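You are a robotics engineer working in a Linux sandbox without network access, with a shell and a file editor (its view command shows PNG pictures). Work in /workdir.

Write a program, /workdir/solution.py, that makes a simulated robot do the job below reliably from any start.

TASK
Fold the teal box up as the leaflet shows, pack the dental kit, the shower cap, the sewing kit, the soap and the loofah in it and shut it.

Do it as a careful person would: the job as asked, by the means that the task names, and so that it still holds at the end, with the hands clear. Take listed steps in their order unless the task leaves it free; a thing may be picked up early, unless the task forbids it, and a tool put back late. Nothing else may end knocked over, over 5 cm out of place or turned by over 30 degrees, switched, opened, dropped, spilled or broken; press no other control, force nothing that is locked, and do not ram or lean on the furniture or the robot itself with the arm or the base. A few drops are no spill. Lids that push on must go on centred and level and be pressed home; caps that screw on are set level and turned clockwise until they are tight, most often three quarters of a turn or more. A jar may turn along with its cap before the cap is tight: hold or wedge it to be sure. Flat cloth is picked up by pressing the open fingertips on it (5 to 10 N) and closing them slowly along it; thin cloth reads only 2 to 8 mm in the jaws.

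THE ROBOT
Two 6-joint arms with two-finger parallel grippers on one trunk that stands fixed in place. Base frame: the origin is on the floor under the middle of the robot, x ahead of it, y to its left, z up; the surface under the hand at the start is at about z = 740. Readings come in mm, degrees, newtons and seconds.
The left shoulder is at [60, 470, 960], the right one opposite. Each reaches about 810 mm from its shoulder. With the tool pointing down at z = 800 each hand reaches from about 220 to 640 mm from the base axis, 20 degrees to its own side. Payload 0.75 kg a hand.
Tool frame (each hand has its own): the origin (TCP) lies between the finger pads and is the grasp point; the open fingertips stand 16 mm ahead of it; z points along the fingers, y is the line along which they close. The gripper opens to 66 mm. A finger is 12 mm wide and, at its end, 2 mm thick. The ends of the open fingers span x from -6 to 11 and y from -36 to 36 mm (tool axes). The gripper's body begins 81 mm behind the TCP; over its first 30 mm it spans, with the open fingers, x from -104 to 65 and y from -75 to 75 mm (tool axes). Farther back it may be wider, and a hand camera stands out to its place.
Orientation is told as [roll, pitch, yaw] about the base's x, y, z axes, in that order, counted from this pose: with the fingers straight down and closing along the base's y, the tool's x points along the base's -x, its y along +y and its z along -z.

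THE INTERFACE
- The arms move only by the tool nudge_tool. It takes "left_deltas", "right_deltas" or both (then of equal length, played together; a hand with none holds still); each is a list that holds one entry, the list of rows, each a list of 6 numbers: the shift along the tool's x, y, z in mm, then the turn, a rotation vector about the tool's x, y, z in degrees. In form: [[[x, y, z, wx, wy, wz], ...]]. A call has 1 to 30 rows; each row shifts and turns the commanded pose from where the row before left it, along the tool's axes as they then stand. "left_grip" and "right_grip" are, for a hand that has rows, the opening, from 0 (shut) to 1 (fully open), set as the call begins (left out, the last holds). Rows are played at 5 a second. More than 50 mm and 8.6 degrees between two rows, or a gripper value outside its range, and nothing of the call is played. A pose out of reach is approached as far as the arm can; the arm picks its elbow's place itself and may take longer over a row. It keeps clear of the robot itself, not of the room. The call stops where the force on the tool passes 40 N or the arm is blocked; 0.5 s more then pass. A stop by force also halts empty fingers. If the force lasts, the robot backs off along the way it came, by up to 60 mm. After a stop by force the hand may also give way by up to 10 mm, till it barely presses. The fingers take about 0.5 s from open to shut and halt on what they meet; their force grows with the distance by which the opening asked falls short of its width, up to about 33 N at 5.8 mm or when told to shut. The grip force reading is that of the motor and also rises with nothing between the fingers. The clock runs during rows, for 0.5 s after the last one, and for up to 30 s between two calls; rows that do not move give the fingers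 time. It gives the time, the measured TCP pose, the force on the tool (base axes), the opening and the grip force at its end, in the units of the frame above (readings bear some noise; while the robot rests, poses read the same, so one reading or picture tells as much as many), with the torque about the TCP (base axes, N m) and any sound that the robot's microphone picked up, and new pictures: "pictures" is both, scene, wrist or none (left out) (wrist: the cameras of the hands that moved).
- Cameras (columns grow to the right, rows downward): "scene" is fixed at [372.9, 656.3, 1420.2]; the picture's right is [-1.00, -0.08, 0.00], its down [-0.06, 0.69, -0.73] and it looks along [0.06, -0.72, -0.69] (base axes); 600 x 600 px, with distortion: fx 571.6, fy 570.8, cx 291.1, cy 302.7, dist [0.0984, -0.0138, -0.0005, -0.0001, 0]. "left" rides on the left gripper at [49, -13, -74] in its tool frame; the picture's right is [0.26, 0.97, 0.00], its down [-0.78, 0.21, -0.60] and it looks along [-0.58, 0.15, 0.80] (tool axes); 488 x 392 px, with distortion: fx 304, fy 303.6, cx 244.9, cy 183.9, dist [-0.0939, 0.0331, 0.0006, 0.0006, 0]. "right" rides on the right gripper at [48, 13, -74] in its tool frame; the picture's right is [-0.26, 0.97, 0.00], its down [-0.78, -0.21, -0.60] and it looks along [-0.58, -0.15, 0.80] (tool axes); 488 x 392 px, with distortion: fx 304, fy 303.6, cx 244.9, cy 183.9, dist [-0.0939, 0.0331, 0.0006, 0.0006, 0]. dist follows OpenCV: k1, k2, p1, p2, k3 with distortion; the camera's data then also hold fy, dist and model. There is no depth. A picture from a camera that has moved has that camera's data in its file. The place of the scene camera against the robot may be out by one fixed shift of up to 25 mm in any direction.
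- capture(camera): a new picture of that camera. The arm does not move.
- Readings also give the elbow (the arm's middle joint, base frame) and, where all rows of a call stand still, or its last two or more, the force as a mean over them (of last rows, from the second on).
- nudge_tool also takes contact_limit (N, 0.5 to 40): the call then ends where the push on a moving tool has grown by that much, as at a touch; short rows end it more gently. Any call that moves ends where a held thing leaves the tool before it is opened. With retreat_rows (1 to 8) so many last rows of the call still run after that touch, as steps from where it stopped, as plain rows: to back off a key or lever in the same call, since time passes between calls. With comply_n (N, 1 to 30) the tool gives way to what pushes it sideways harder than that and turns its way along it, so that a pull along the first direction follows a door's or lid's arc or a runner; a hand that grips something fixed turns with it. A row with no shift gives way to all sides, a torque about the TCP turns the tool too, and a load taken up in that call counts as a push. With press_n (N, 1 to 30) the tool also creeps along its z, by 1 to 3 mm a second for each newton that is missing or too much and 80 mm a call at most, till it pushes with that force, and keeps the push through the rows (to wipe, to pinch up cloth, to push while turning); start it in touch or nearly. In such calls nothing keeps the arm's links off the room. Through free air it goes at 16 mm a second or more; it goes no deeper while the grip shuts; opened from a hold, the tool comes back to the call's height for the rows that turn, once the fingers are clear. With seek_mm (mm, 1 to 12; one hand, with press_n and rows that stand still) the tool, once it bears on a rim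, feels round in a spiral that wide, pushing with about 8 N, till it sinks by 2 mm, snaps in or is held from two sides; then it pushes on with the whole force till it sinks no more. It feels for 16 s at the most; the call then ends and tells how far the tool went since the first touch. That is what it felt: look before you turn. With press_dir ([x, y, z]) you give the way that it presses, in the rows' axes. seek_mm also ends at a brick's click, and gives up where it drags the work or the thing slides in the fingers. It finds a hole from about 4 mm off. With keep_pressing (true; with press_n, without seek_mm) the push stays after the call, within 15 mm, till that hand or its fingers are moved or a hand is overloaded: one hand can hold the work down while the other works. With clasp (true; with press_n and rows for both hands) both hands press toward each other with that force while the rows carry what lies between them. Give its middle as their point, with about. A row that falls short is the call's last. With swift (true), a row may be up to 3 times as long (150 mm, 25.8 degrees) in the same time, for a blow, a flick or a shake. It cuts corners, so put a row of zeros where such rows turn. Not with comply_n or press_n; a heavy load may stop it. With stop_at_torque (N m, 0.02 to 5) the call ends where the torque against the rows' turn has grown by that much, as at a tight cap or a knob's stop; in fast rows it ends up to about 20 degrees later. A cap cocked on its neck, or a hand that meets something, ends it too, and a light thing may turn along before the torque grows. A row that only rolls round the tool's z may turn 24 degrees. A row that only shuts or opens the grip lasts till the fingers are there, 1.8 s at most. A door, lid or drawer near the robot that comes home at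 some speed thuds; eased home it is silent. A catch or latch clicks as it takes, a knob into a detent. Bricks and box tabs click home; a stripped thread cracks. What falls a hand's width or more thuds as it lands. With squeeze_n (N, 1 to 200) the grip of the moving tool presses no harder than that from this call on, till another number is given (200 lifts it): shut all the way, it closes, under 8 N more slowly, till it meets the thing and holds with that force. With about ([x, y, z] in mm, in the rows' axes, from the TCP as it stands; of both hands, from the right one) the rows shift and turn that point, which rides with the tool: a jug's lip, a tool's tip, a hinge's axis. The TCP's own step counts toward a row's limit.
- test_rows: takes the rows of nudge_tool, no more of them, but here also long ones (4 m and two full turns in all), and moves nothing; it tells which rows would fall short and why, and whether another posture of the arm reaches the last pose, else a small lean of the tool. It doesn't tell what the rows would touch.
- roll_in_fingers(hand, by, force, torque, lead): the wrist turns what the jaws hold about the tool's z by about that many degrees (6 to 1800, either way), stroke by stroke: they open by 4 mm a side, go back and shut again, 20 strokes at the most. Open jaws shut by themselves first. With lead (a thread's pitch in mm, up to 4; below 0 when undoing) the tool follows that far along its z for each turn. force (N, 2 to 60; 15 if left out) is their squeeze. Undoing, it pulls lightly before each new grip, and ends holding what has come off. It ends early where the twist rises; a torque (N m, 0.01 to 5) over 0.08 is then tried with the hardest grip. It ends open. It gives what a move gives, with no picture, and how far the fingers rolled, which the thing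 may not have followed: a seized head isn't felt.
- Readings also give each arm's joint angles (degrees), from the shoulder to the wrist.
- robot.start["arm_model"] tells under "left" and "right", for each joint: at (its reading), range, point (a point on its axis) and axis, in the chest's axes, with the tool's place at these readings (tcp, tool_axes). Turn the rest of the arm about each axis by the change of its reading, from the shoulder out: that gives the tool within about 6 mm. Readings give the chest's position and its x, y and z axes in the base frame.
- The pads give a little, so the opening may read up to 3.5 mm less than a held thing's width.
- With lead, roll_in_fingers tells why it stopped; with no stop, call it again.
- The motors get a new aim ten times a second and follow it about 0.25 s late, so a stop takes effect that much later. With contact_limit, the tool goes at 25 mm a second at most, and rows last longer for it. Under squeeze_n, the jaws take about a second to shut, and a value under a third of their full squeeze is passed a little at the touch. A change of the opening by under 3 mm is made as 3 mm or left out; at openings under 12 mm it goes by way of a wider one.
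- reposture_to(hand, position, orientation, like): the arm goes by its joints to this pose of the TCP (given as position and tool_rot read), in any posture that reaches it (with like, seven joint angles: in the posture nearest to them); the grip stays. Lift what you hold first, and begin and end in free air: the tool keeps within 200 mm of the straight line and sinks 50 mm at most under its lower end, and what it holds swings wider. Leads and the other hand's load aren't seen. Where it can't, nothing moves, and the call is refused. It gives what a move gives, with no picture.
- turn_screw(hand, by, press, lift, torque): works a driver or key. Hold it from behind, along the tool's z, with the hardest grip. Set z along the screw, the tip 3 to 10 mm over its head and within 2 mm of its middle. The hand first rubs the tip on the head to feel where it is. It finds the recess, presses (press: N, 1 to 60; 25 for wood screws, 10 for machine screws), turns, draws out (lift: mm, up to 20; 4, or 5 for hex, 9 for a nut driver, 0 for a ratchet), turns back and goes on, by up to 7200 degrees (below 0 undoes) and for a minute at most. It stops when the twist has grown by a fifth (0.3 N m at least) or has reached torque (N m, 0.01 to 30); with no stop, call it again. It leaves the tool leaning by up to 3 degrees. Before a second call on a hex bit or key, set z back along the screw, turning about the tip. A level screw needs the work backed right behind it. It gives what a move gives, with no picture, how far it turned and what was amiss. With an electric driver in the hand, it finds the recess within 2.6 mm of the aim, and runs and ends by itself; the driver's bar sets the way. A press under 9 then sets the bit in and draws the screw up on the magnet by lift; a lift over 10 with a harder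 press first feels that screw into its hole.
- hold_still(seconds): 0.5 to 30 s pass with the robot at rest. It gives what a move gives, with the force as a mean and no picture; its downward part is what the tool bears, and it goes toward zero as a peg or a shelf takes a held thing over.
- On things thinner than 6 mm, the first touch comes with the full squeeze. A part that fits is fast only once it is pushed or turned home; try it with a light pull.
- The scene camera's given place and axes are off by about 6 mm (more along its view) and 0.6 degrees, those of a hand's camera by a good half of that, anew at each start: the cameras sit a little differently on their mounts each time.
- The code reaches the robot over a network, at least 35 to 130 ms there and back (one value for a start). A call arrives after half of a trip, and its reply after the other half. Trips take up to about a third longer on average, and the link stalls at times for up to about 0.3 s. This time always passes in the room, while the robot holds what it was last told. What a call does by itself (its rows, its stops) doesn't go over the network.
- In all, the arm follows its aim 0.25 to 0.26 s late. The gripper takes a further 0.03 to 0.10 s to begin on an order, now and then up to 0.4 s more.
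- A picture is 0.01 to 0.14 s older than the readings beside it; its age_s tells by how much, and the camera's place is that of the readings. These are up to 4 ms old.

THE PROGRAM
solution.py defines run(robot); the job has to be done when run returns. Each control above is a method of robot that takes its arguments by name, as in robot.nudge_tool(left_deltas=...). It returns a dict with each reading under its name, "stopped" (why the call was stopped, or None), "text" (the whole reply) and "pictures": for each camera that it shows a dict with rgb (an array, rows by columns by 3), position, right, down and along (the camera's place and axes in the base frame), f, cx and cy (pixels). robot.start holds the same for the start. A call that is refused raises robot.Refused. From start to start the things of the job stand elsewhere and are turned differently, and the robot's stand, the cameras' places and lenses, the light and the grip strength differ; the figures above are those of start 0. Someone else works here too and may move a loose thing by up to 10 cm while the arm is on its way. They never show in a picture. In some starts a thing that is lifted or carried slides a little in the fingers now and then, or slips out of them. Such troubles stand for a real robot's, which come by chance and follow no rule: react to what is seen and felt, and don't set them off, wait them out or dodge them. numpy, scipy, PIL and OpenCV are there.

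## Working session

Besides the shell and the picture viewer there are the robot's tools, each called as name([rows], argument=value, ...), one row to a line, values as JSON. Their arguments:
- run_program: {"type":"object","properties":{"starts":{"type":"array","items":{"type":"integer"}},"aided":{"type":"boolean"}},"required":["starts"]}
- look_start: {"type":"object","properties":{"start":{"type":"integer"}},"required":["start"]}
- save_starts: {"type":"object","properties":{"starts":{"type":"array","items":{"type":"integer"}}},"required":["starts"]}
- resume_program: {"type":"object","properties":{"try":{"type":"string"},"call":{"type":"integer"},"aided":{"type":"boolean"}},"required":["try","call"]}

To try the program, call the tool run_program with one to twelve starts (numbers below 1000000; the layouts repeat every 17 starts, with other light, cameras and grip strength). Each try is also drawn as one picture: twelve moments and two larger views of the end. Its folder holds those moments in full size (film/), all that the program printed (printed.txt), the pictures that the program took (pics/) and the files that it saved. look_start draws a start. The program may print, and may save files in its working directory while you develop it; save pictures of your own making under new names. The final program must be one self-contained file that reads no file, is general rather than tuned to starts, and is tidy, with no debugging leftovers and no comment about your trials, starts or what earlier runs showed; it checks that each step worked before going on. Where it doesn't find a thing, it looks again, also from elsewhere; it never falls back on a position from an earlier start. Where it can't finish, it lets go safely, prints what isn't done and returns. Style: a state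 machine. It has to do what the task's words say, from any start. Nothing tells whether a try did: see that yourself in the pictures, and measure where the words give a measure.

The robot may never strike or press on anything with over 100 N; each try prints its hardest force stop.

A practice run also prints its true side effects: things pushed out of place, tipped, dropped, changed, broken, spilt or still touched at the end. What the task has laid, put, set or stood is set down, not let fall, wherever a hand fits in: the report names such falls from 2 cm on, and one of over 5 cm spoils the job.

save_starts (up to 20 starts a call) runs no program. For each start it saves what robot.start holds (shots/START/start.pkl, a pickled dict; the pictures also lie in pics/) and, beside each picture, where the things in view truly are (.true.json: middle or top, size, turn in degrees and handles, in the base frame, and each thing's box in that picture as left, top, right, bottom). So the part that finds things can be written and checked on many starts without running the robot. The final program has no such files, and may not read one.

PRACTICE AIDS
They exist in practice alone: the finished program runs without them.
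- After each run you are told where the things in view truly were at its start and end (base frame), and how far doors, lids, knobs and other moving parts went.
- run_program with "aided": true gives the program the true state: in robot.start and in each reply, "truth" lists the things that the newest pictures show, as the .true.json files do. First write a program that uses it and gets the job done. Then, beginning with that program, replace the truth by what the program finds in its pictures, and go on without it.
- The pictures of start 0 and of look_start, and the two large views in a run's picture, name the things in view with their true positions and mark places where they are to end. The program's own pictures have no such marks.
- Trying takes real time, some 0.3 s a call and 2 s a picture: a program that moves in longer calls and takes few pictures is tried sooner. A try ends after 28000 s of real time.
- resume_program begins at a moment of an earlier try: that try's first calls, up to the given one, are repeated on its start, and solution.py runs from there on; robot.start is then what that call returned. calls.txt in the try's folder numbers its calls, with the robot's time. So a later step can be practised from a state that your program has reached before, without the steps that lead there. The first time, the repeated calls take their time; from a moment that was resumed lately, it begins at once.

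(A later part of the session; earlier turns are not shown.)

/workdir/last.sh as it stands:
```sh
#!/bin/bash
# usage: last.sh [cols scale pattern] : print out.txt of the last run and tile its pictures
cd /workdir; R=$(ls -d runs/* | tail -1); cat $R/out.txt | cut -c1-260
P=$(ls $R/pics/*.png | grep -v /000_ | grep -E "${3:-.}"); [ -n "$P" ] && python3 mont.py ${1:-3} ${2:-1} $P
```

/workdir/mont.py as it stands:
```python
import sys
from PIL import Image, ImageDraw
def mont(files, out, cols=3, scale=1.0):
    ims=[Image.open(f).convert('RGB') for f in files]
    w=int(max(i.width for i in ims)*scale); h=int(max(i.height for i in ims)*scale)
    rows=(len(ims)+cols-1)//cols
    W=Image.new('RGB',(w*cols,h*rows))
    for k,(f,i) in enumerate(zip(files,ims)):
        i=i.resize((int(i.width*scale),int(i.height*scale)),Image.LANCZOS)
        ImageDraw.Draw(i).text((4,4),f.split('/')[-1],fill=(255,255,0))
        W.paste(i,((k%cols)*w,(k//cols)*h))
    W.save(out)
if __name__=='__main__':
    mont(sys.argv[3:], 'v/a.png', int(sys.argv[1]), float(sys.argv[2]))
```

```bash
cd /workdir && ./last.sh 3 .8
```

```text
 l tips [-11.4  -0.4  27.8] [54.5 -0.4 24.9] err [-0.4 -0.4 -2.2] F [ 3.4 -4.   0.8] g 66.0 0.1 ([379.0, 50.0, 741.0], 11.0, 0) {}
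press l tips [-11.3  -0.9   2.7] [54.7 -1.   0.2] err [-0.3 -1.  -0.2] F [ 1.3 -0.5 27.9] g 66.0 0.1 ([379.0, 50.0, 741.0], 11.0, 0) {}
close l tips [-11.4  -0.8   2.9] [50.  -1.   0.8] err [-0.6 -0.8  0.2] F [ 4.9 -6.2 15.4] g 61.5 6.0 ([379.0, 50.0, 741.0], 11.0, 0) {}
th8 l tips [-11.4  -1.    3.2] [49.6 -1.   7.9] err [-0.6 -1.   0.3] F [ 9.  -8.6 16. ] g 61.2 5.3 ([379.0, 50.0, 741.0], 11.0, 0) {'rs': 8.3}
th16 l tips [-10.3  -1.    3.2] [23.  -1.5  9.1] err [-12.4  -1.5  -2.5] F [-1.9  0.1 21.6] g 33.8 0.4 ([380.0, 50.0, 741.0], 11.0, 0) {}
th24 l tips [-5.7 -1.8  3.3] [ 5.4 -2.   6.5] err [-17.6  -2.2  -7. ] F [-2.5 -1.  17.4] g 11.5 0.1 ([385.0, 50.0, 741.0], 12.0, 0) {}
open l tips [-8.8  2.7  4. ] [53.7  2.9 23.5] err [2.  2.7 0.9] F [-3.8  5.5  4. ] g 65.5 0.0 ([383.0, 52.0, 741.0], 12.0, 0) {}
up l tips [-9.5  0.9 15.5] [56.3  0.9 15.6] err [1.4 0.9 0.6] F [-6.9  8.2  2.4] g 65.8 0.0 ([383.0, 52.0, 742.0], 12.0, 0) {}
press l tips [-4.6 -2.1  3. ] [61.3 -1.9  0.5] err [ 1.3 -1.9  0.2] F [ 6.2 -8.4 23.4] g 66.0 0.2 ([383.0, 52.0, 741.0], 12.0, 0) {}
w54 l tips [-4.1 -1.5  2.9] [50.4 -1.5  1. ] err [ 2.  -1.4  0.1] F [ 10.1 -11.6  11.1] g 54.5 1.1 ([383.0, 53.0, 741.0], 12.0, 0) {}
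w48 l tips [-2.6 -0.3  3.2] [47.4  0.   1.5] err [ 4.3 -0.1  0.4] F [  9.3 -10.7  11.1] g 50.0 5.0 ([380.0, 53.0, 741.0], 12.0, 0) {}
w42 l tips [-1.4  1.5  2.9] [43.6  2.   1.4] err [5.9 1.8 0.1] F [10.  -9.5 12.7] g 45.0 6.2 ([376.0, 54.0, 741.0], 13.0, 0) {}
w36 l tips [-0.3  3.7  2.8] [38.5  4.3  1.7] err [6.9 4.1 0. ] F [ 0.9  1.9 10.8] g 38.8 4.9 ([371.0, 55.0, 741.0], 12.0, 0) {}
w30 l tips [2.8 4.6 3.2] [34.6  5.1  2.2] err [9.5 4.9 0.3] F [10.2 -9.1 12.4] g 31.8 6.5 ([367.0, 55.0, 741.0], 12.0, 0) {}
w24 l tips [3.4 6.2 3.1] [29.9  6.7  2.1] err [10.5  6.5  0.1] F [ 7.7 -4.6 11.3] g 26.5 5.9 ([362.0, 55.0, 741.0], 12.0, 0) {}
w18 l tips [3.9 7.2 3. ] [25.9  7.6  2.3] err [11.7  7.4  0.1] F [11.5 -9.4 11.5] g 22.0 8.6 ([358.0, 54.0, 742.0], 12.0, 0) {}
w12 l tips [4.7 8.4 2.8] [20.9  8.7  2.3] err [12.6  8.6 -0.2] F [10.3 -7.1 12.6] g 16.2 8.7 ([354.0, 54.0, 742.0], 12.0, 0) {'rbe': 0.8}
shut l tips [5.8 3.1 3.4] [5.8 3.1 3.4] err [6.2 3.1 0.4] F [-0.2  1.1  0. ] g 0.0 16.2 ([351.0, 50.0, 742.0], 12.0, 0) {'rbe': 0.8}
lean10 l tips [3.8 3.1 3.5] [3.8 3.1 3.5] err [4.3 3.1 0.3] F [ 6.  -8.4  2.9] g 0.0 16.8 ([350.0, 50.0, 742.0], 12.0, 0) {'rbe': 0.8}
lean20 l tips [3.  3.1 3.8] [3.  3.1 3.8] err [3.6 3.  0.3] F [ 4.8 -7.5  1.5] g 0.0 16.9 ([349.0, 50.0, 742.0], 12.0, 0) {'rbe': 0.8}
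lean30 l tips [3.  3.1 3.8] [3.  3.1 3.8] err [ 3.7  3.  -0. ] F [ 4.2 -5.5  3.2] g 0.0 17.3 ([349.0, 50.0, 742.0], 12.0, 0) {'rbe': 0.8}
back l tips [2.5 3.  3.1] [2.5 3.  3.1] err [3.  3.  0.4] F [-5.5  7.8  8.7] g 0.0 16.5 ([349.0, 50.0, 742.0], 12.0, 0) {'rbe': 0.8}
open l tips [-3.2 -3.5 16.8] [16.6 -3.6 13.5] err [ 2.7 -3.4  8.9] F [ 3.8 -5.  -0.5] g 20.0 0.0 ([355.0, 50.0, 742.0], 11.0, 0) {'rbe': 0.8}
up l tips [ 9.4  1.1 86.6] [29.1  1.2 83.1] err [-0.5  1.1 -3.5] F [ 1.  -0.9 -4.7] g 20.0 0.0 ([355.0, 50.0, 742.0], 11.0, 0) {'rbe': 0.8}
 l tips [ 9.4  1.1 86.6] [29.1  1.2 83.1] err [-0.5  1.1 -3.5] F [ 1.  -0.9 -4.7] g 20.0 0.0 ([355.0, 50.0, 742.0], 11.0, 0) {'rbe': 0.8}
```

```bash
cd /workdir && cat lib.py && cat solution.py && cat last.sh
```

```text
import os, sys, json, time
import numpy as np, cv2
from scipy.spatial.transform import Rotation as Rot
np.set_printoptions(precision=1, suppress=True, linewidth=200)
DOWN = np.diag([-1., 1., -1.])
def rot(axis, deg):
    a = np.eye(3)['xyz'.index(axis)] if isinstance(axis, str) else np.asarray(axis, float) / np.linalg.norm(axis)
    return Rot.from_rotvec(a * np.radians(deg)).as_matrix()
def T(p=(0, 0, 0), R=np.eye(3)):
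    M = np.eye(4); M[:3, :3] = R; M[:3, 3] = p; return M
def inv(M): return T(-M[:3, :3].T @ M[:3, 3], M[:3, :3].T)
def ap(M, P): return np.asarray(P, float) @ M[:3, :3].T + M[:3, 3]
def E(r, p, y): return Rot.from_euler('xyz', [r, p, y], degrees=True).as_matrix() @ DOWN
def eul(M): return Rot.from_matrix(M[:3, :3] @ DOWN).as_euler('xyz', degrees=True)
def unit(v): v = np.asarray(v, float); return v / np.linalg.norm(v)
def rvec(R): return np.degrees(Rot.from_matrix(R[:3, :3]).as_rotvec())
def frame(z, y):
    z = unit(z); y = unit(np.asarray(y, float) - z * (z @ np.asarray(y, float))); return np.column_stack([np.cross(y, z), y, z])
def between(A, B, t):
    return T(A[:3, 3] + t * (B[:3, 3] - A[:3, 3]), A[:3, :3] @ Rot.from_rotvec(np.radians(rvec(A[:3, :3].T @ B[:3, :3])) * t).as_matrix())
def line(A, B, mm=30., deg=8.):
    n = max(1, int(np.ceil(max(np.linalg.norm(B[:3, 3] - A[:3, 3]) / mm, np.linalg.norm(rvec(A[:3, :3].T @ B[:3, :3])) / deg) - 1e-9)))
    return [between(A, B, (i + 1) / n) for i in range(n)]
SH = {'left': np.array([60., 470, 960]), 'right': np.array([60., -470, 960])}
def ik(hand, M):
    w = M[:3, 3] - 199.7 * M[:3, 2] - SH[hand]
    head = np.arctan2(w[1], w[0]); r = np.hypot(w[0], w[1]); d = np.hypot(r, w[2])
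    dd = min(d, 605.8)
    bend = np.arccos((dd * dd - 305.9 ** 2 - 300 ** 2) / (2 * 305.9 * 300))
    up = np.arctan2(r, w[2]) - np.arctan2(300 * np.sin(bend), 305.9 + 300 * np.cos(bend))
    F = rot('z', np.degrees(head)) @ rot('y', np.degrees(up + bend))
    a, b, c = Rot.from_matrix(F.T @ M[:3, :3]).as_euler('ZYZ', degrees=True)
    return np.array([np.degrees(head), np.degrees(up) - 11.3, np.degrees(bend) + 11.3, a, b, c]), d
class Bot:
    def __init__(s, robot, cmd=None):
        s.robot = robot; s.r = robot.start; s.truth = {}; s.pics = {}; s.take(robot.start)
        s.cmd = cmd or {h: s.pose(h) for h in SH}
    def take(s, r):
        if 'left_position' in r: s.r = r
        odd = [l for l in r['text'].split('\n') if not l.startswith(('left_', 'right_', 'time', 'chest', 'pictures', 'truth', 'stops so far')) and 'joints allow' not in l and l != 'taken']
        if odd: print('   >>', ' | '.join(odd)[:300])
        s.pics.update(r.get('pictures') or {})
        s.now = {t['name'].replace('teal box ', ''): t for t in r.get('truth') or []}
        s.truth.update(s.now)
        return r
    def pose(s, h): return T(s.r[h + '_position'], E(*s.r[h + '_tool_rot']))
    def force(s, h): return np.array(s.r[h + '_wrist_force'])
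    def play(s, paths, grip=None, **kw):
        n = max(map(len, paths.values()))
        for i in range(0, n, 30):
            args = dict(kw); ends = {}
            if i + 30 < n: args.pop('pictures', None)
            for h, path in paths.items():
                path = (list(path) + [path[-1]] * (n - len(path)))[i:i + 30]
                A = s.cmd[h]; rows = []
                for B in path:
                    d = inv(A) @ B; rows.append([float(v) for v in (*d[:3, 3], *rvec(d))]); A = B
                args[h + '_deltas'] = [rows]; ends[h] = A
                if grip and h in grip: args[h + '_grip'] = float(grip[h])
            r = s.take(s.robot.nudge_tool(**args))
            s.cmd.update(ends)
            if r['stopped'] or 'out of reach' in r['text']:
                print('   !!', r['stopped'], [l for l in r['text'].split('\n') if 'reach' in l])
                for h in paths: s.cmd[h] = s.pose(h)
                break
        return r
    def go(s, h, *goals, mm=30., deg=8., grip=None, **kw):
        path = [s.cmd[h]]
        for G in goals: path += line(path[-1], G, mm, deg)
        return s.play({h: path[1:]}, None if grip is None else {h: grip}, **kw)
    def by(s, h, d, **kw):
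        return s.go(h, T(d) @ s.cmd[h], **kw)
    def look(s, cam):
        s.take(s.robot.capture(camera=cam)); return s.pics[cam]
    def box(s):
        b = s.truth['teal box']; return T([*b['centre'][:2], 740], rot('z', b['yaw']))
    def show(s, tag, h):
        r = s.r; snd = [l for l in r['text'].split('\n') if 'sound' in l or 'heard' in l]
        b = s.now.get('teal box')
        print(tag, h[0], 'cmd', s.cmd[h][:3, 3], 'err', s.pose(h)[:3, 3] - s.cmd[h][:3, 3], rvec(s.pose(h) @ inv(s.cmd[h])), 'F', s.force(h), 'w', r[h + '_gripper_width'], r[h + '_gripper_force'],
              b and (b['centre'], b['yaw'], b['tilt']), {''.join(w[0] for w in k.split()): t['now'] for k, t in s.now.items() if abs(t.get('now', 0)) > .5}, *snd)
def chain(hand, q):
    """Joint frames and tool pose."""
    R1 = rot('z', q[0]); R2 = R1 @ rot('y', q[1] + 11.3); R3 = R1 @ rot('y', q[1] + q[2])
    R4 = R3 @ rot('z', q[3]); R5 = R4 @ rot('y', q[4]); R6 = R5 @ rot('z', q[5])
    s = SH[hand]; e = s + 305.9 * R2[:, 2]; w = e + 300 * R3[:, 2]
    return np.array([s, s, e, w, w, w]), np.array([R1[:, 2], R1[:, 1], R1[:, 1], R3[:, 2], R4[:, 1], R5[:, 2]]), T(w + 199.7 * R6[:, 2], R6)
def fk(hand, q): return chain(hand, q)[2]
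def jac(hand, q):
    P, A, M = chain(hand, q); return np.vstack([np.cross(A, M[:3, 3] - P).T * np.pi / 180, A.T])
def grav(hand, q):
    P, A, M = chain(hand, q); w = P[3]; e = P[2]; s = P[0]
    masses = [((s + e) / 2, .8, 2), ((e + w) / 2, .7, 3), (w + 80 * M[:3, 2] - 6 * M[:3, 0], .8, 6)]
    return np.array([sum(m * np.cross(c - P[j], [0, 0, -9.81e-3]) @ A[j] for c, m, n in masses if j < n) for j in range(6)])

DEAD = np.array([.17, .74, .44, .19, .21, .19]); SAG = np.array([0, -.135, -.06, -.5, 0, 0])
KP = np.radians([90, 255, 250, 45, 70, 20])
def wrap(a): return (a + 180) % 360 - 180
class Bot2(Bot):
    """Paths are true tool poses; friction and offsets are compensated."""
    def __init__(s, robot, offs, state=None):
        Bot.__init__(s, robot)
        s.offs = {h: np.array(offs[h], float) for h in SH}
        s.lag = {h: np.zeros(6) for h in SH}; s.sgn = {h: np.zeros(6) for h in SH}
        s.aim = {h: s.true(h) for h in SH}; s.n = 0; s.load = {h: np.array([0, 0, 0, 0, 0, 16.]) for h in SH}
        if state: s.cmd, s.lag, s.sgn, s.aim, s.truth, s.load = state
    def state(s): return s.cmd, s.lag, s.sgn, s.aim, s.truth, s.load
    def q(s, h): return ik(h, s.pose(h))[0]
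    def true(s, h): return fk(h, s.q(h) + s.offs[h])
    def anchor(s, h, M):
        M = fk(h, ik(h, M)[0] - s.offs[h])
        s.take(s.robot.reposture_to(hand=h, position=[float(v) for v in M[:3, 3]], orientation=[float(v) for v in eul(M)]))
        s.cmd[h] = s.pose(h); s.aim[h] = s.true(h)
    def run(s, paths, grip=None, free=False, push=None, **kw):
        out = {}
        for h, path in paths.items():
            w0 = s.load[h]; w1 = np.array((push or {}).get(h, w0), float); s.load[h] = w1
            q0 = s.q(h) + s.offs[h] if free else ik(h, s.aim[h])[0]; out[h] = []; last = s.cmd[h]
            P, A, M = chain(h, q0); q0 = q0 + np.cross(A, ap(M, w0[3:]) - P) @ w0[:3] / 1000 / KP
            for i, M in enumerate(path):
                q, d = ik(h, M)
                w = w0 + (w1 - w0) * (i + 1) / len(path); P, A, _ = chain(h, q)
                flex = np.cross(A, ap(M, w[3:]) - P) @ w[:3] / 1000 / KP
                if d > 603 or abs(q[5]) > 168 or q[4] > 122 or q[1] > 67: print('   reach', h, d, q)
                e = wrap(q + flex - q0); moved = abs(e) > .06
                s.sgn[h] = np.where(moved, np.sign(e), s.sgn[h]); q0 = np.where(moved, q + flex, q0)
                C = fk(h, q - s.offs[h] + s.lag[h] + SAG * grav(h, q) + DEAD * s.sgn[h] + flex)
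                out[h] += line(last, C, 49, 8.5); last = C
            s.aim[h] = path[-1]
        r = s.play(out, grip, **kw)
        for h in paths:
            if r['stopped']: s.aim[h] = s.true(h)
        return r
    def settle(s, h, tol=1., n=4, say=False):
        for i in range(n):
            e = s.true(h)[:3, 3] - s.aim[h][:3, 3]
            if say: print('   settle', e, np.round(wrap(s.q(h) + s.offs[h] - ik(h, s.aim[h])[0]) * 100).astype(int), s.sgn[h])
            if np.linalg.norm(e) < tol: break
            q0 = s.q(h); want = ik(h, s.aim[h])[0] - s.offs[h]; e = wrap(want - q0)
            s.lag[h] += .7 * e * (e * s.sgn[h] > 0) * (i > 0)
            s.sgn[h] = np.where(abs(e) > .07, np.sign(e), s.sgn[h])
            C = fk(h, want + s.lag[h] + SAG * grav(h, want) + DEAD * s.sgn[h])
            s.play({h: [between(s.cmd[h], C, t) for t in (.5, .8, .93, 1)]})
    def to(s, h, *goals, mm=25., deg=6., grip=None, push=None, n=1, **kw):
        path = [s.aim[h]]
        for G in goals: path += line(path[-1], G, mm, deg)
        path += [path[-1]] * (n + 1 - len(path))
        return s.run({h: path[1:]}, None if grip is None else {h: grip}, push=None if push is None else {h: push}, **kw)
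    def show(s, tag, h, F=np.eye(4)):
        r = s.r; snd = [l for l in r['text'].split('\n') if 'sound' in l or 'heard' in l]
        b = s.now.get('teal box'); M = s.true(h); w = r[h + '_gripper_width']
        tips = ap(inv(F) @ M, [[0, -w / 2, 16], [0, w / 2, 16]])
        print(tag, h[0], 'tips', *tips, 'err', (M[:3, 3] - s.aim[h][:3, 3]) @ F[:3, :3], 'F', s.force(h) @ F[:3, :3], 'g', w, r[h + '_gripper_force'],
              b and (b['centre'], b['yaw'], b['tilt']), {''.join(w[0] for w in k.split()): t['now'] for k, t in s.now.items() if abs(t.get('now', 0)) > .5}, *snd)
OFFS = {0: {'left': [-.67, .24, -.15, 1.76, -.87, -1.34], 'right': [-1.06, -.11, .23, .91, 1.5, -1.01]},
        7: {'left': [.76, .1, -.13, .6, 2.52, 3.44], 'right': [-.82, -.19, .28, 1.03, .94, -.54]}}
def quiet():
    sys.stdout = open('out.txt', 'w', buffering=1)
import sys; sys.path.insert(0, '/workdir')
from lib import *
def run(robot):
    quiet()
    b = Bot2(robot, OFFS[7]); h = 'left'; L = 51.5; d = 11
    b.anchor('right', T([330, -330, 950], E(0, 0, 30)))
    b.anchor('left', T([400, 200, 950], E(0, 0, -60)))
    def tool(u, w, lean, width):
        R = rot('y', -lean) @ frame([0, 0, -1], [1, 0, 0])
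        return F @ T([u, 0, w], R) @ T([0, width / 2, -16])
    def push(bias, V, width): return [*(F[:3, :3] @ [-bias, 0, -V]), 0, -width / 2, 16]
    def edge(th):
        c, s = np.cos(np.radians(th)), np.sin(np.radians(th))
        return np.array([d + L * c + 1.5 * s, L * s - 1.5 * c - 1.5])
    def ang(): return b.truth['right side']['now']
    for k, (ths, N) in enumerate((((8, 16, 24, 32, 40, 50, 60), 6),)):
        F = b.box() @ T([101.5, 45, 0]); th0 = ang()
        b.to(h, tool(-d, 30, -2.5, 66), grip=1, free=k == 0); b.settle(h, n=5); b.show('', h, F)
        b.to(h, tool(-d, 10, -2.5, 66), mm=5); b.to(h, tool(-d, 3, -2.5, 66), mm=2)
        b.to(h, tool(-d, 3, -2.5, 66), n=2, push=push(0, 8, 66))
        b.to(h, tool(-d, 3, -2.5, 66), n=3, push=push(1, 22, 66)); b.show('press', h, F)
        e = edge(th0); a = e @ [np.sin(np.radians(2.5)), np.cos(np.radians(2.5))]
        b.to(h, tool(-d, 3, -2.5, e[0] - 1), n=6, grip=0, squeeze_n=N, push=push(2, 22, e[0])); b.show('close', h, F)
        for th in ths:
            e = edge(th); r = np.hypot(*e); lean = np.degrees(np.arctan2(e[1], e[0]) - np.arcsin(a / r)); w = np.sqrt(r * r - a * a) - 1
            b.to(h, tool(-d, 3, lean, w), deg=2, push=push(2, 22, w)); b.show('th%d' % th, h, F)
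            if b.r[h + '_gripper_width'] < 30: break
        b.to(h, tool(-d, 3, lean, w), n=15, pictures='scene')
        b.to(h, tool(-d, 3, lean, 66), n=3, grip=1, push=push(0, 10, 66)); b.show('open', h, F)
        b.to(h, tool(-d, 3, lean, 66), n=2, push=push(0, 0, 66))
        b.to(h, tool(-d, 8, lean, 66), tool(-d, 15, 0, 66), mm=8); b.show('up', h, F)
    F = b.box() @ T([101.5, 45, 0]); d = 6
    b.to(h, tool(-d, 10, -2.5, 66), mm=5); b.to(h, tool(-d, 3, -2.5, 66), mm=2)
    b.to(h, tool(-d, 3, -2.5, 66), n=2, push=push(0, 18, 66), squeeze_n=200); b.show('press', h, F)
    for w in (54, 48, 42, 36, 30, 24, 18, 12):
        b.to(h, tool(-d, 3, -2.5, w), n=2, grip=w / 66, push=push(0, 18, w)); b.show('w%d' % w, h, F)
    b.look('left')
    b.to(h, tool(-2, 3, 0, 3), n=4, grip=0, squeeze_n=15, push=push(0, 6, 3)); b.show('shut', h, F)
    for lean in (10, 20, 30):
        b.to(h, tool(-2, 3, lean, 3), deg=3); b.show('lean%d' % lean, h, F)
    b.to(h, b.aim[h], n=20, pictures='both')
    b.to(h, tool(-2, 3, -10, 3), deg=6); b.show('back', h, F)
    b.to(h, tool(-6, 8, -10, 20), n=3, grip=20 / 66, push=push(0, 0, 20)); b.show('open', h, F)
    b.to(h, tool(10, 90, -10, 20), mm=15); b.show('up', h, F)
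    b.look('left'); b.show('', h, F)
#!/bin/bash
# usage: last.sh [cols scale pattern] : print out.txt of the last run and tile its pictures
cd /workdir; R=$(ls -d runs/* | tail -1); cat $R/out.txt | cut -c1-260
P=$(ls $R/pics/*.png | grep -v /000_ | grep -E "${3:-.}"); [ -n "$P" ] && python3 mont.py ${1:-3} ${2:-1} $P
```

```bash
cd /workdir && cat dv.py && cat an3.py && cat an2.py && ls runs shots/0 shots/0/pics start0 start0/pics
```

```text
import json, pickle, numpy as np, cv2
from PIL import Image
def loadpic(path):
    c=json.load(open(path.replace('.png','.json'))); c={k:(np.array(v) if isinstance(v,list) else v) for k,v in c.items()}
    c['rgb']=np.array(Image.open(path).convert('RGB')); return c
def proj(c,P):
    d=np.asarray(P,float)-c['position']; z=d@c['along']; x=d@c['right']/z; y=d@c['down']/z
    k1,k2,p1,p2,k3=c.get('dist',[0]*5); r=x*x+y*y; g=1+r*(k1+r*(k2+r*k3))
    return np.stack([c['cx']+c['f']*(x*g+2*p1*x*y+p2*(r+2*x*x)), c['cy']+c.get('fy',c['f'])*(y*g+p1*(r+2*y*y)+2*p2*x*y)],-1)
def rect(c,cx,cy,yaw,xr,yr,s=3,z=743):
    a=np.radians(yaw); X,Y=np.meshgrid(np.arange(xr[0],xr[1],1/s),np.arange(yr[1],yr[0],-1/s))
    P=np.stack([cx+X*np.cos(a)-Y*np.sin(a),cy+X*np.sin(a)+Y*np.cos(a),0*X+z],-1)
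    uv=proj(c,P).astype(np.float32)
    im=cv2.remap(c['rgb'],uv[...,0],uv[...,1],cv2.INTER_CUBIC)
    return im
def grid(im,xr,yr,s,step=20):
    im=im.copy()
    for x in range(int(np.ceil(xr[0]/step))*step,xr[1],step):
        for y in range(int(np.ceil(yr[0]/step))*step,yr[1],step):
            cv2.circle(im,(int((x-xr[0])*s),int((yr[1]-y)*s)),1,(255,0,0),-1)
        cv2.putText(im,str(x),(int((x-xr[0])*s)-10,10),0,0.35,(255,0,0))
    for y in range(int(np.ceil(yr[0]/step))*step,yr[1],step):
        cv2.putText(im,str(y),(0,int((yr[1]-y)*s)+3),0,0.35,(255,0,0))
    return im
from an2 import *
out=pickle.load(open('fit2.pkl','rb'))
logs={s:pickle.load(open(f'runs/005_start{s}/log.pkl','rb')) for s in (0,7)}
def play(s,h):
    L=[l for l in logs[s] if l['h']==h]; q=np.array([ik(h,l['pose'])[0] for l in L]); b=np.zeros(6); o={}
    for k in range(len(L)):
        d=q[k]-q[k-1] if k else 0*q[0]
        b=np.clip(b+d/.3,-1,1); o[tuple(L[k]['pose'][:3,3])]=b.copy()
    return o
segres={}
for s in (0,7):
  for h in SH:
    pl=play(s,h)
    D=[(l,o,ik(h,l['pose'])[0]) for s_,l,o in out if s_==s and l['h']==h]
    G=[grav(h,q) for _,_,q in D]; Bk=[pl[tuple(l['pose'][:3,3])] for l,_,_ in D]
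    def model(x,k):
        l,o,q=D[k]; dq=x[:6]+x[6:12]*G[k]+x[12:18]*Bk[k]
        true=fk(h,q+dq)@inv(fk(h,q))@l['pose']
        return true,setT(l['pic'],true@X(x[18:24])@inv(l['pose'])@camT(l['pic'])), l['box']@X([x[24],x[25],0,0,0,x[26]])
    for name,sg in (('off',[2]*6+[1e-3]*12),('off+flex',[2]*6+[0,.1,.3,2,2,2]+[1e-3]*6),('all',[2]*6+[0,.1,.3,2,2,2]+[.5]*6)):
        sig=np.maximum(1e-3,np.r_[sg,2,2,2,.3,.3,.3,.3,.3,.3]); x=np.zeros(27)
        obs=[o[1:4] for _,o,_ in D]
        for it in range(2):
            def res(x):
                r=[]
                for k in range(len(D)):
                    _,c,B=model(x,k); ok,u,n=obs[k]; r.append(((proj(c,ap(B,P[ok]))-u[ok])*n[ok]).sum(1)*.2)
                return np.r_[np.concatenate(r),x/sig]
            r=least_squares(res,x,loss='soft_l1',f_scale=.15,x_scale=sig,max_nfev=12); x=r.x
            obs=[search(model(x,k)[1],ap(model(x,k)[2],P),N@model(x,k)[2][:3,:3].T,6) for k in range(len(D))]
        print(s,h,name,'med %.2f 90%% %.2f'%tuple(np.percentile(abs(r.fun[:-27])*5,[50,90])),x[:6],x[6:12] if name!='off' else '',x[12:18] if name=='all' else '',x[18:24],x[24:])
    for k in range(len(D)):
        _,c,B=model(x,k); ok,u,n=obs[k]; W=ap(B,P[ok]); Nw=N[ok]@B[:3,:3].T
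        e=((u[ok]-proj(c,W))*n[ok]).sum(1)/((proj(c,W+Nw)-proj(c,W))*n[ok]).sum(1)
        for i,v in zip(I[ok],e): segres.setdefault(int(i[0]),[]).append((i[1],v))
segs=[(a,b) for poly in (half,slot) for a,b in zip(poly[:-1],poly[1:])]
for k,v in sorted(segres.items()):
    v=np.array(v); print(segs[k],len(v),'%.1f %.1f'%(np.median(v[v[:,0]<=np.median(v[:,0]),1]),np.median(v[v[:,0]>=np.median(v[:,0]),1])))
from lib import *
from dv import proj
import pickle
from scipy.optimize import least_squares
from scipy.ndimage import map_coordinates
np.set_printoptions(precision=2)
# right half of outline, counter-clockwise (inside on left)
half=[(0,-194.5),(40,-194.5),(41,-197.5),(72,-197.5),(73,-194.5),(96.5,-194.5),(98.5,-144.4),(98.5,-137.6),(101.5,-137.6),(101.5,-86.5),(104.5,-83),(104.5,-143),(141,-143),(151,-122),(151,-83),(153,-83),(153,83),(151,83),(151,122),(141,143),(104.5,143),(104.5,83),(101.5,86.5),(101.5,137.6),(98,137.6),(98,143),(105,144),(118,156),(131,172),(141,190),(141,275),(98,292),(98,301),(92,301),(80,344),(0,344)]
slot=[(38,-82.5),(38,-77.5),(74,-77.5),(74,-82.5),(38,-82.5)]
def samples(step=3):
    P=[];N=[];I=[]
    k=0
    for poly in (half,slot):
        for a,b in zip(poly[:-1],poly[1:]):
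            a=np.array(a,float);b=np.array(b,float);L=np.linalg.norm(b-a);t=(b-a)/L
            if L>6:
              for s in np.arange(2.5,L-2.4,step):
                for m in (1,-1):
                    P.append([m*(a+t*s)[0],(a+t*s)[1],3]);N.append([m*t[1],-t[0],0]);I.append((k,s/L))
            k+=1
    return np.array(P),np.array(N),np.array(I)
P,N,I=samples()
def camT(c): return T(c['position'],Rot.from_matrix(np.column_stack([c['right'],c['down'],c['along']])).as_matrix())
def setT(c,M): return dict(c,position=M[:3,3],right=M[:3,0],down=M[:3,1],along=M[:3,2])
def X(x): return T(x[:3],Rot.from_rotvec(np.radians(x[3:6])).as_matrix())
def search(c,W,Nw,rng):
    im=c['rgb'].astype(float); f=cv2.GaussianBlur(im[...,1]-im[...,0],(0,0),.6); br=im.mean(2)
    u=proj(c,W); tg=np.cross([0,0,1.],Nw); t=proj(c,W+tg*.5)-u; t/=np.linalg.norm(t,axis=1)[:,None]; n=np.c_[t[:,1],-t[:,0]]
    n*=np.sign(((proj(c,W+Nw*.5)-u)*n).sum(1))[:,None]
    s=np.arange(-rng-4,rng+4.1,.5); U=u[:,None]+s[None,:,None]*n[:,None]
    ok=(U[...,0].min(1)>1)&(U[...,0].max(1)<im.shape[1]-2)&(U[...,1].min(1)>1)&(U[...,1].max(1)<im.shape[0]-2)&((W-c['position'])@c['along']>30)
    v=map_coordinates(f,[U[...,1],U[...,0]],order=1); b=map_coordinates(br,[U[...,1],U[...,0]],order=1)
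    g=v[:,:-4]-v[:,4:]; g=g[:,6:-6]; k=np.clip(g.argmax(1),1,g.shape[1]-2); r=np.arange(len(k))
    a0,a1,a2=g[r,k-1],g[r,k],g[r,k+1]; off=s[k+8]+.5*np.clip((a0-a2)/(2*(a0-2*a1+a2)-1e-9),-1,1)
    ok&=(a1>15)&(b[r,k+16]>60)&(v[r,k+2]>25)
    return ok,u+off[:,None]*n,n
def fit(c,B,pose):
    C=camT(c); x=np.zeros(6); W=ap(B,P); Nw=N@B[:3,:3].T
    cam=lambda x:setT(c,pose@X(x)@inv(pose)@C)
    for rng in (30,20,12,8,5,3,3):
        ok,u,n=search(cam(x),W,Nw,rng)
        if ok.sum()<30: return None
        res=lambda x:np.r_[((proj(cam(x),W[ok])-u[ok])*n[ok]).sum(1),x[:3]/10,x[3:]/5]
        r=least_squares(res,x,loss='soft_l1' if rng>6 else 'cauchy',f_scale=.7); x=r.x
    cov=np.linalg.inv(r.jac.T@r.jac)
    return x,ok,u,n,cam(x),np.median(abs(r.fun)),np.sqrt(np.diag(cov))
if __name__=='__main__':
  out=[]
  for s in (0,7):
    log=pickle.load(open(f'runs/005_start{s}/log.pkl','rb'))
    for l in log:
        if l['pic'] is None: continue
        o=fit(l['pic'],l['box'],l['pose'])
        if o is None: continue
        out.append((s,l,o))
        if len(out)%3==0: print(s,l['h'][0],o[0],o[1].sum(),'%.2f'%o[5],o[6][[0,2,3]],ik(l['h'],l['pose'])[0].round())
  pickle.dump(out,open('fit2.pkl','wb'))
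runs:
002_start1
003_start0
004_start0
005_start0
005_start7
006_start7
007_start7
008_start7
009_start7
010_start7
011_start7
012_start7
013_start7
014_start7
015_start7
016_start7
017_start7
018_start7
019_start7
020_start7
021_start7
022_start7
023_start7

shots/0:
pics
start.pkl

shots/0/pics:
000_left.json
000_left.png
000_left.true.json
000_right.json
000_right.png
000_right.true.json
000_scene.json
000_scene.png
000_scene.true.json

start0:
pics

start0/pics:
000_left.json
000_left.png
000_right.json
000_right.png
000_scene.json
000_scene.png
```

View /workdir/start0/pics/000_scene.png

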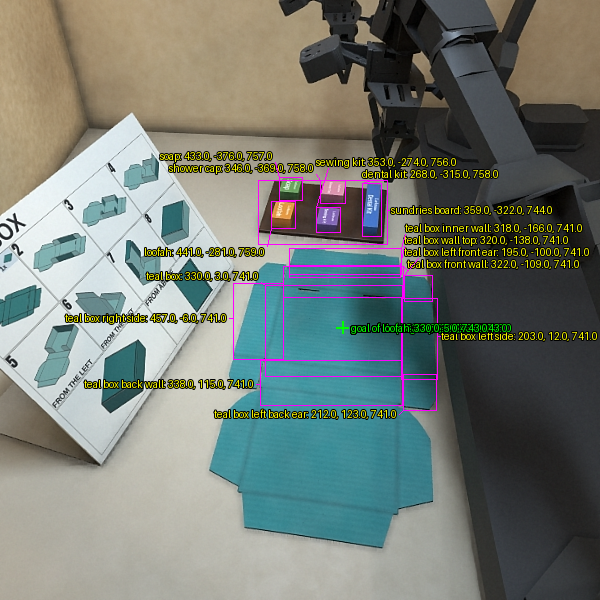

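```bash
cd /workdir && cat top.py && ls v && cat shots/0/pics/000_scene.true.json | head -c 5000
```

```text
from lib import *
from dv import *
from scipy.optimize import least_squares
import itertools
from an2 import half
out={}
def corners(t):
    c=np.array(t['centre']); s=np.array(t['size'])/2
    return np.array([c+rot('z',t['yaw'])@(s*k) for k in itertools.product((-1,1),repeat=3)])
ims=[]
for s in range(17):
    c=loadpic(f'shots/{s}/pics/000_scene.png')
    th=json.load(open(f'shots/{s}/pics/000_scene.true.json'))['things']
    al={}
    for cam in ('left','right','scene'):
        for t in json.load(open(f'shots/{s}/pics/000_{cam}.true.json'))['things']: al[t['name']]=t
    its=[t for t in th if 'box' in t and t['name'] in ('dental kit','soap','loofah','shower cap','sewing kit','teal box','sundries board')]
    def res(x):
        cc=dict(c,position=c['position']+x); r=[]
        for t in its:
            u=proj(cc,corners(t)); r+=list(np.r_[u.min(0),u.max(0)]-t['box'])
        return np.r_[r,x/20]
    f=least_squares(res,np.zeros(3),loss='cauchy',f_scale=2); c['position']=c['position']+f.x
    items={k:t for k,t in al.items() if k in ('dental kit','soap','loofah','shower cap','sewing kit')}
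    print(s,f.x,'items',len(items),'dist',[int(min(np.linalg.norm(np.array(t['centre'][:2])-SH[h][:2]) for h in SH)) for t in items.values()], 'dk',al.get('dental kit',{}).get('centre'),al.get('dental kit',{}).get('yaw'),al.get('sundries board',{}).get('centre'))
    xr=(0,900); yr=(-300,700); k=.42
    if s in (0,1,4,7,15): yr=(-500,500)
    im=rect(c,0,0,0,xr,yr,k,741).copy()
    P=lambda x,y:(int((x-xr[0])*k),int((yr[1]-y)*k))
    for x in range(0,900,100):
        for y in range(-500,701,100): cv2.drawMarker(im,P(x,y),(255,0,0) if y else (255,255,0),0,4)
    b=al['teal box']; B=T([*b['centre'][:2],0],rot('z',b['yaw']))
    for m in (1,-1): cv2.polylines(im,[np.array([P(*ap(B,[m*x,y,0])[:2]) for x,y in half])],False,(0,255,0),1)
    cv2.putText(im,str(s),(5,15),0,.6,(255,255,255),2)
    ims.append(im); out[s]=(c['position'],al)
pickle.dump(out,open('layouts.pkl','wb'))
sel=[2,3,5,6,8,9,10,11,12,13,14,16]
Image.fromarray(np.vstack([np.hstack([ims[j] for j in sel[i:i+4]]) for i in (0,4,8)])).save('v/a.png')
a.png
all0.png
all1.png
all2.png
{"time_s": 0.0, "things": [{"name": "teal box", "centre": [330.0, 3.0, 741.0], "size": [203.0, 173.0, 3.0], "yaw": -4.0, "tilt": 0, "foot_top_z": [740.0, 743.0], "box": [265, 285, 402, 376]}, {"name": "dental kit", "centre": [268.0, -315.0, 758.0], "size": [150.0, 28.0, 20.0], "yaw": 85.0, "tilt": 0, "foot_top_z": [748.0, 768.0], "box": [362, 183, 381, 236]}, {"name": "teal box inside", "top": [330.0, 5.0, 743.0], "size": [176.0, 136.0], "yaw": -4.0}, {"name": "shower cap", "centre": [346.0, -369.0, 758.0], "size": [50.0, 46.0, 20.0], "yaw": 85.0, "tilt": 0, "foot_top_z": [748.0, 768.0], "box": [320, 180, 345, 203]}, {"name": "sewing kit", "centre": [353.0, -274.0, 756.0], "size": [56.0, 40.0, 17.0], "yaw": 85.0, "tilt": 0, "foot_top_z":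 [748.0, 765.0], "box": [316, 207, 340, 232]}, {"name": "soap", "centre": [433.0, -376.0, 757.0], "size": [54.0, 40.0, 19.0], "yaw": 85.0, "tilt": 0, "foot_top_z": [748.0, 767.0], "box": [279, 177, 302, 200]}, {"name": "loofah", "centre": [441.0, -281.0, 759.0], "size": [56.0, 38.0, 22.0], "yaw": 85.0, "tilt": 0, "foot_top_z": [748.0, 770.0], "box": [271, 201, 295, 228]}, {"name": "sundries board", "centre": [359.0, -322.0, 744.0], "size": [180.0, 240.0, 8.0], "yaw": 85.0, "tilt": 0, "foot_top_z": [740.0, 748.0], "box": [258, 180, 387, 244]}, {"name": "teal box left side", "centre": [203.0, 12.0, 741.0], "moves": "turns", "axis": [0.07, 1.0, 0.0], "pivot": [229.0, 10.0, 741.0], "now": 0.0, "shut_open": [90.0, 0.0], "box": [401, 298, 437, 379]}, {"name": "teal box front wall", "centre": [322.0, -109.0, 741.0], "moves": "turns", "axis": [-1.0, 0.07, 0.0], "pivot": [324.0, -84.0, 741.0], "now": -0.0, "shut_open": [90.0, 0.0], "box": [283, 266, 403, 297]}, {"name": "teal box left front ear", "centre": [195.0, -100.0, 741.0], "handles": [[204.0, -124.0, 741.0]], "moves": "turns", "axis": [-1.0, 0.07, 0.0], "pivot": [197.0, -71.0, 741.0], "now": -0.0, "shut_open": [90.0, 0.0], "box": [404, 275, 432, 301]}, {"name": "teal box wall top", "centre": [320.0, -138.0, 741.0], "moves": "turns", "axis": [-1.0, 0.07, 0.0], "pivot": [320.0, -134.0, 741.0], "now": -0.0, "shut_open": [90.0, 0.0], "box": [289, 265, 400, 277]}, {"name": "teal box back wall", "centre": [338.0, 115.0, 741.0], "moves": "turns", "axis": [1.0, -0.07, 0.0], "pivot": [337.0, 89.0, 741.0], "now": -0.0, "shut_open": [90.0, 0.0], "box": [260, 360, 402, 405]}, {"name": "teal box inner wall", "centre": [318.0, -166.0, 741.0], "handles": [[317.0, -183.0, 741.0]], "moves": "turns", "axis": [-1.0, 0.07, 0.0], "pivot": [320.0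, -141.0, 741.0], "now": -0.0, "shut_open": [90.0, 0.0], "box": [289, 248, 401, 274]}, {"name": "teal box left back ear", "centre": [212.0, 123.0, 741.0], "handles": [[223.0, 145.0, 741.0]], "moves": "turns", "axis": [1.0, -0.07, 0.0], "pivot": [209.0, 95.0, 741.0], "now": 0.0, "shut_open": [90.0, 0.0], "box": [403, 374, 436, 410]}, {"name": "teal box right side", "centre": [457.0, -6.0, 741.0], "moves": "turns", "axis": [-0.07, -1.0, 0.0], "pivot": [432.0, -5.0, 741.0], "now": 0.0, "shut_open": [90.0, 0.0], "box": [233, 283, 283, 359]}]}
```

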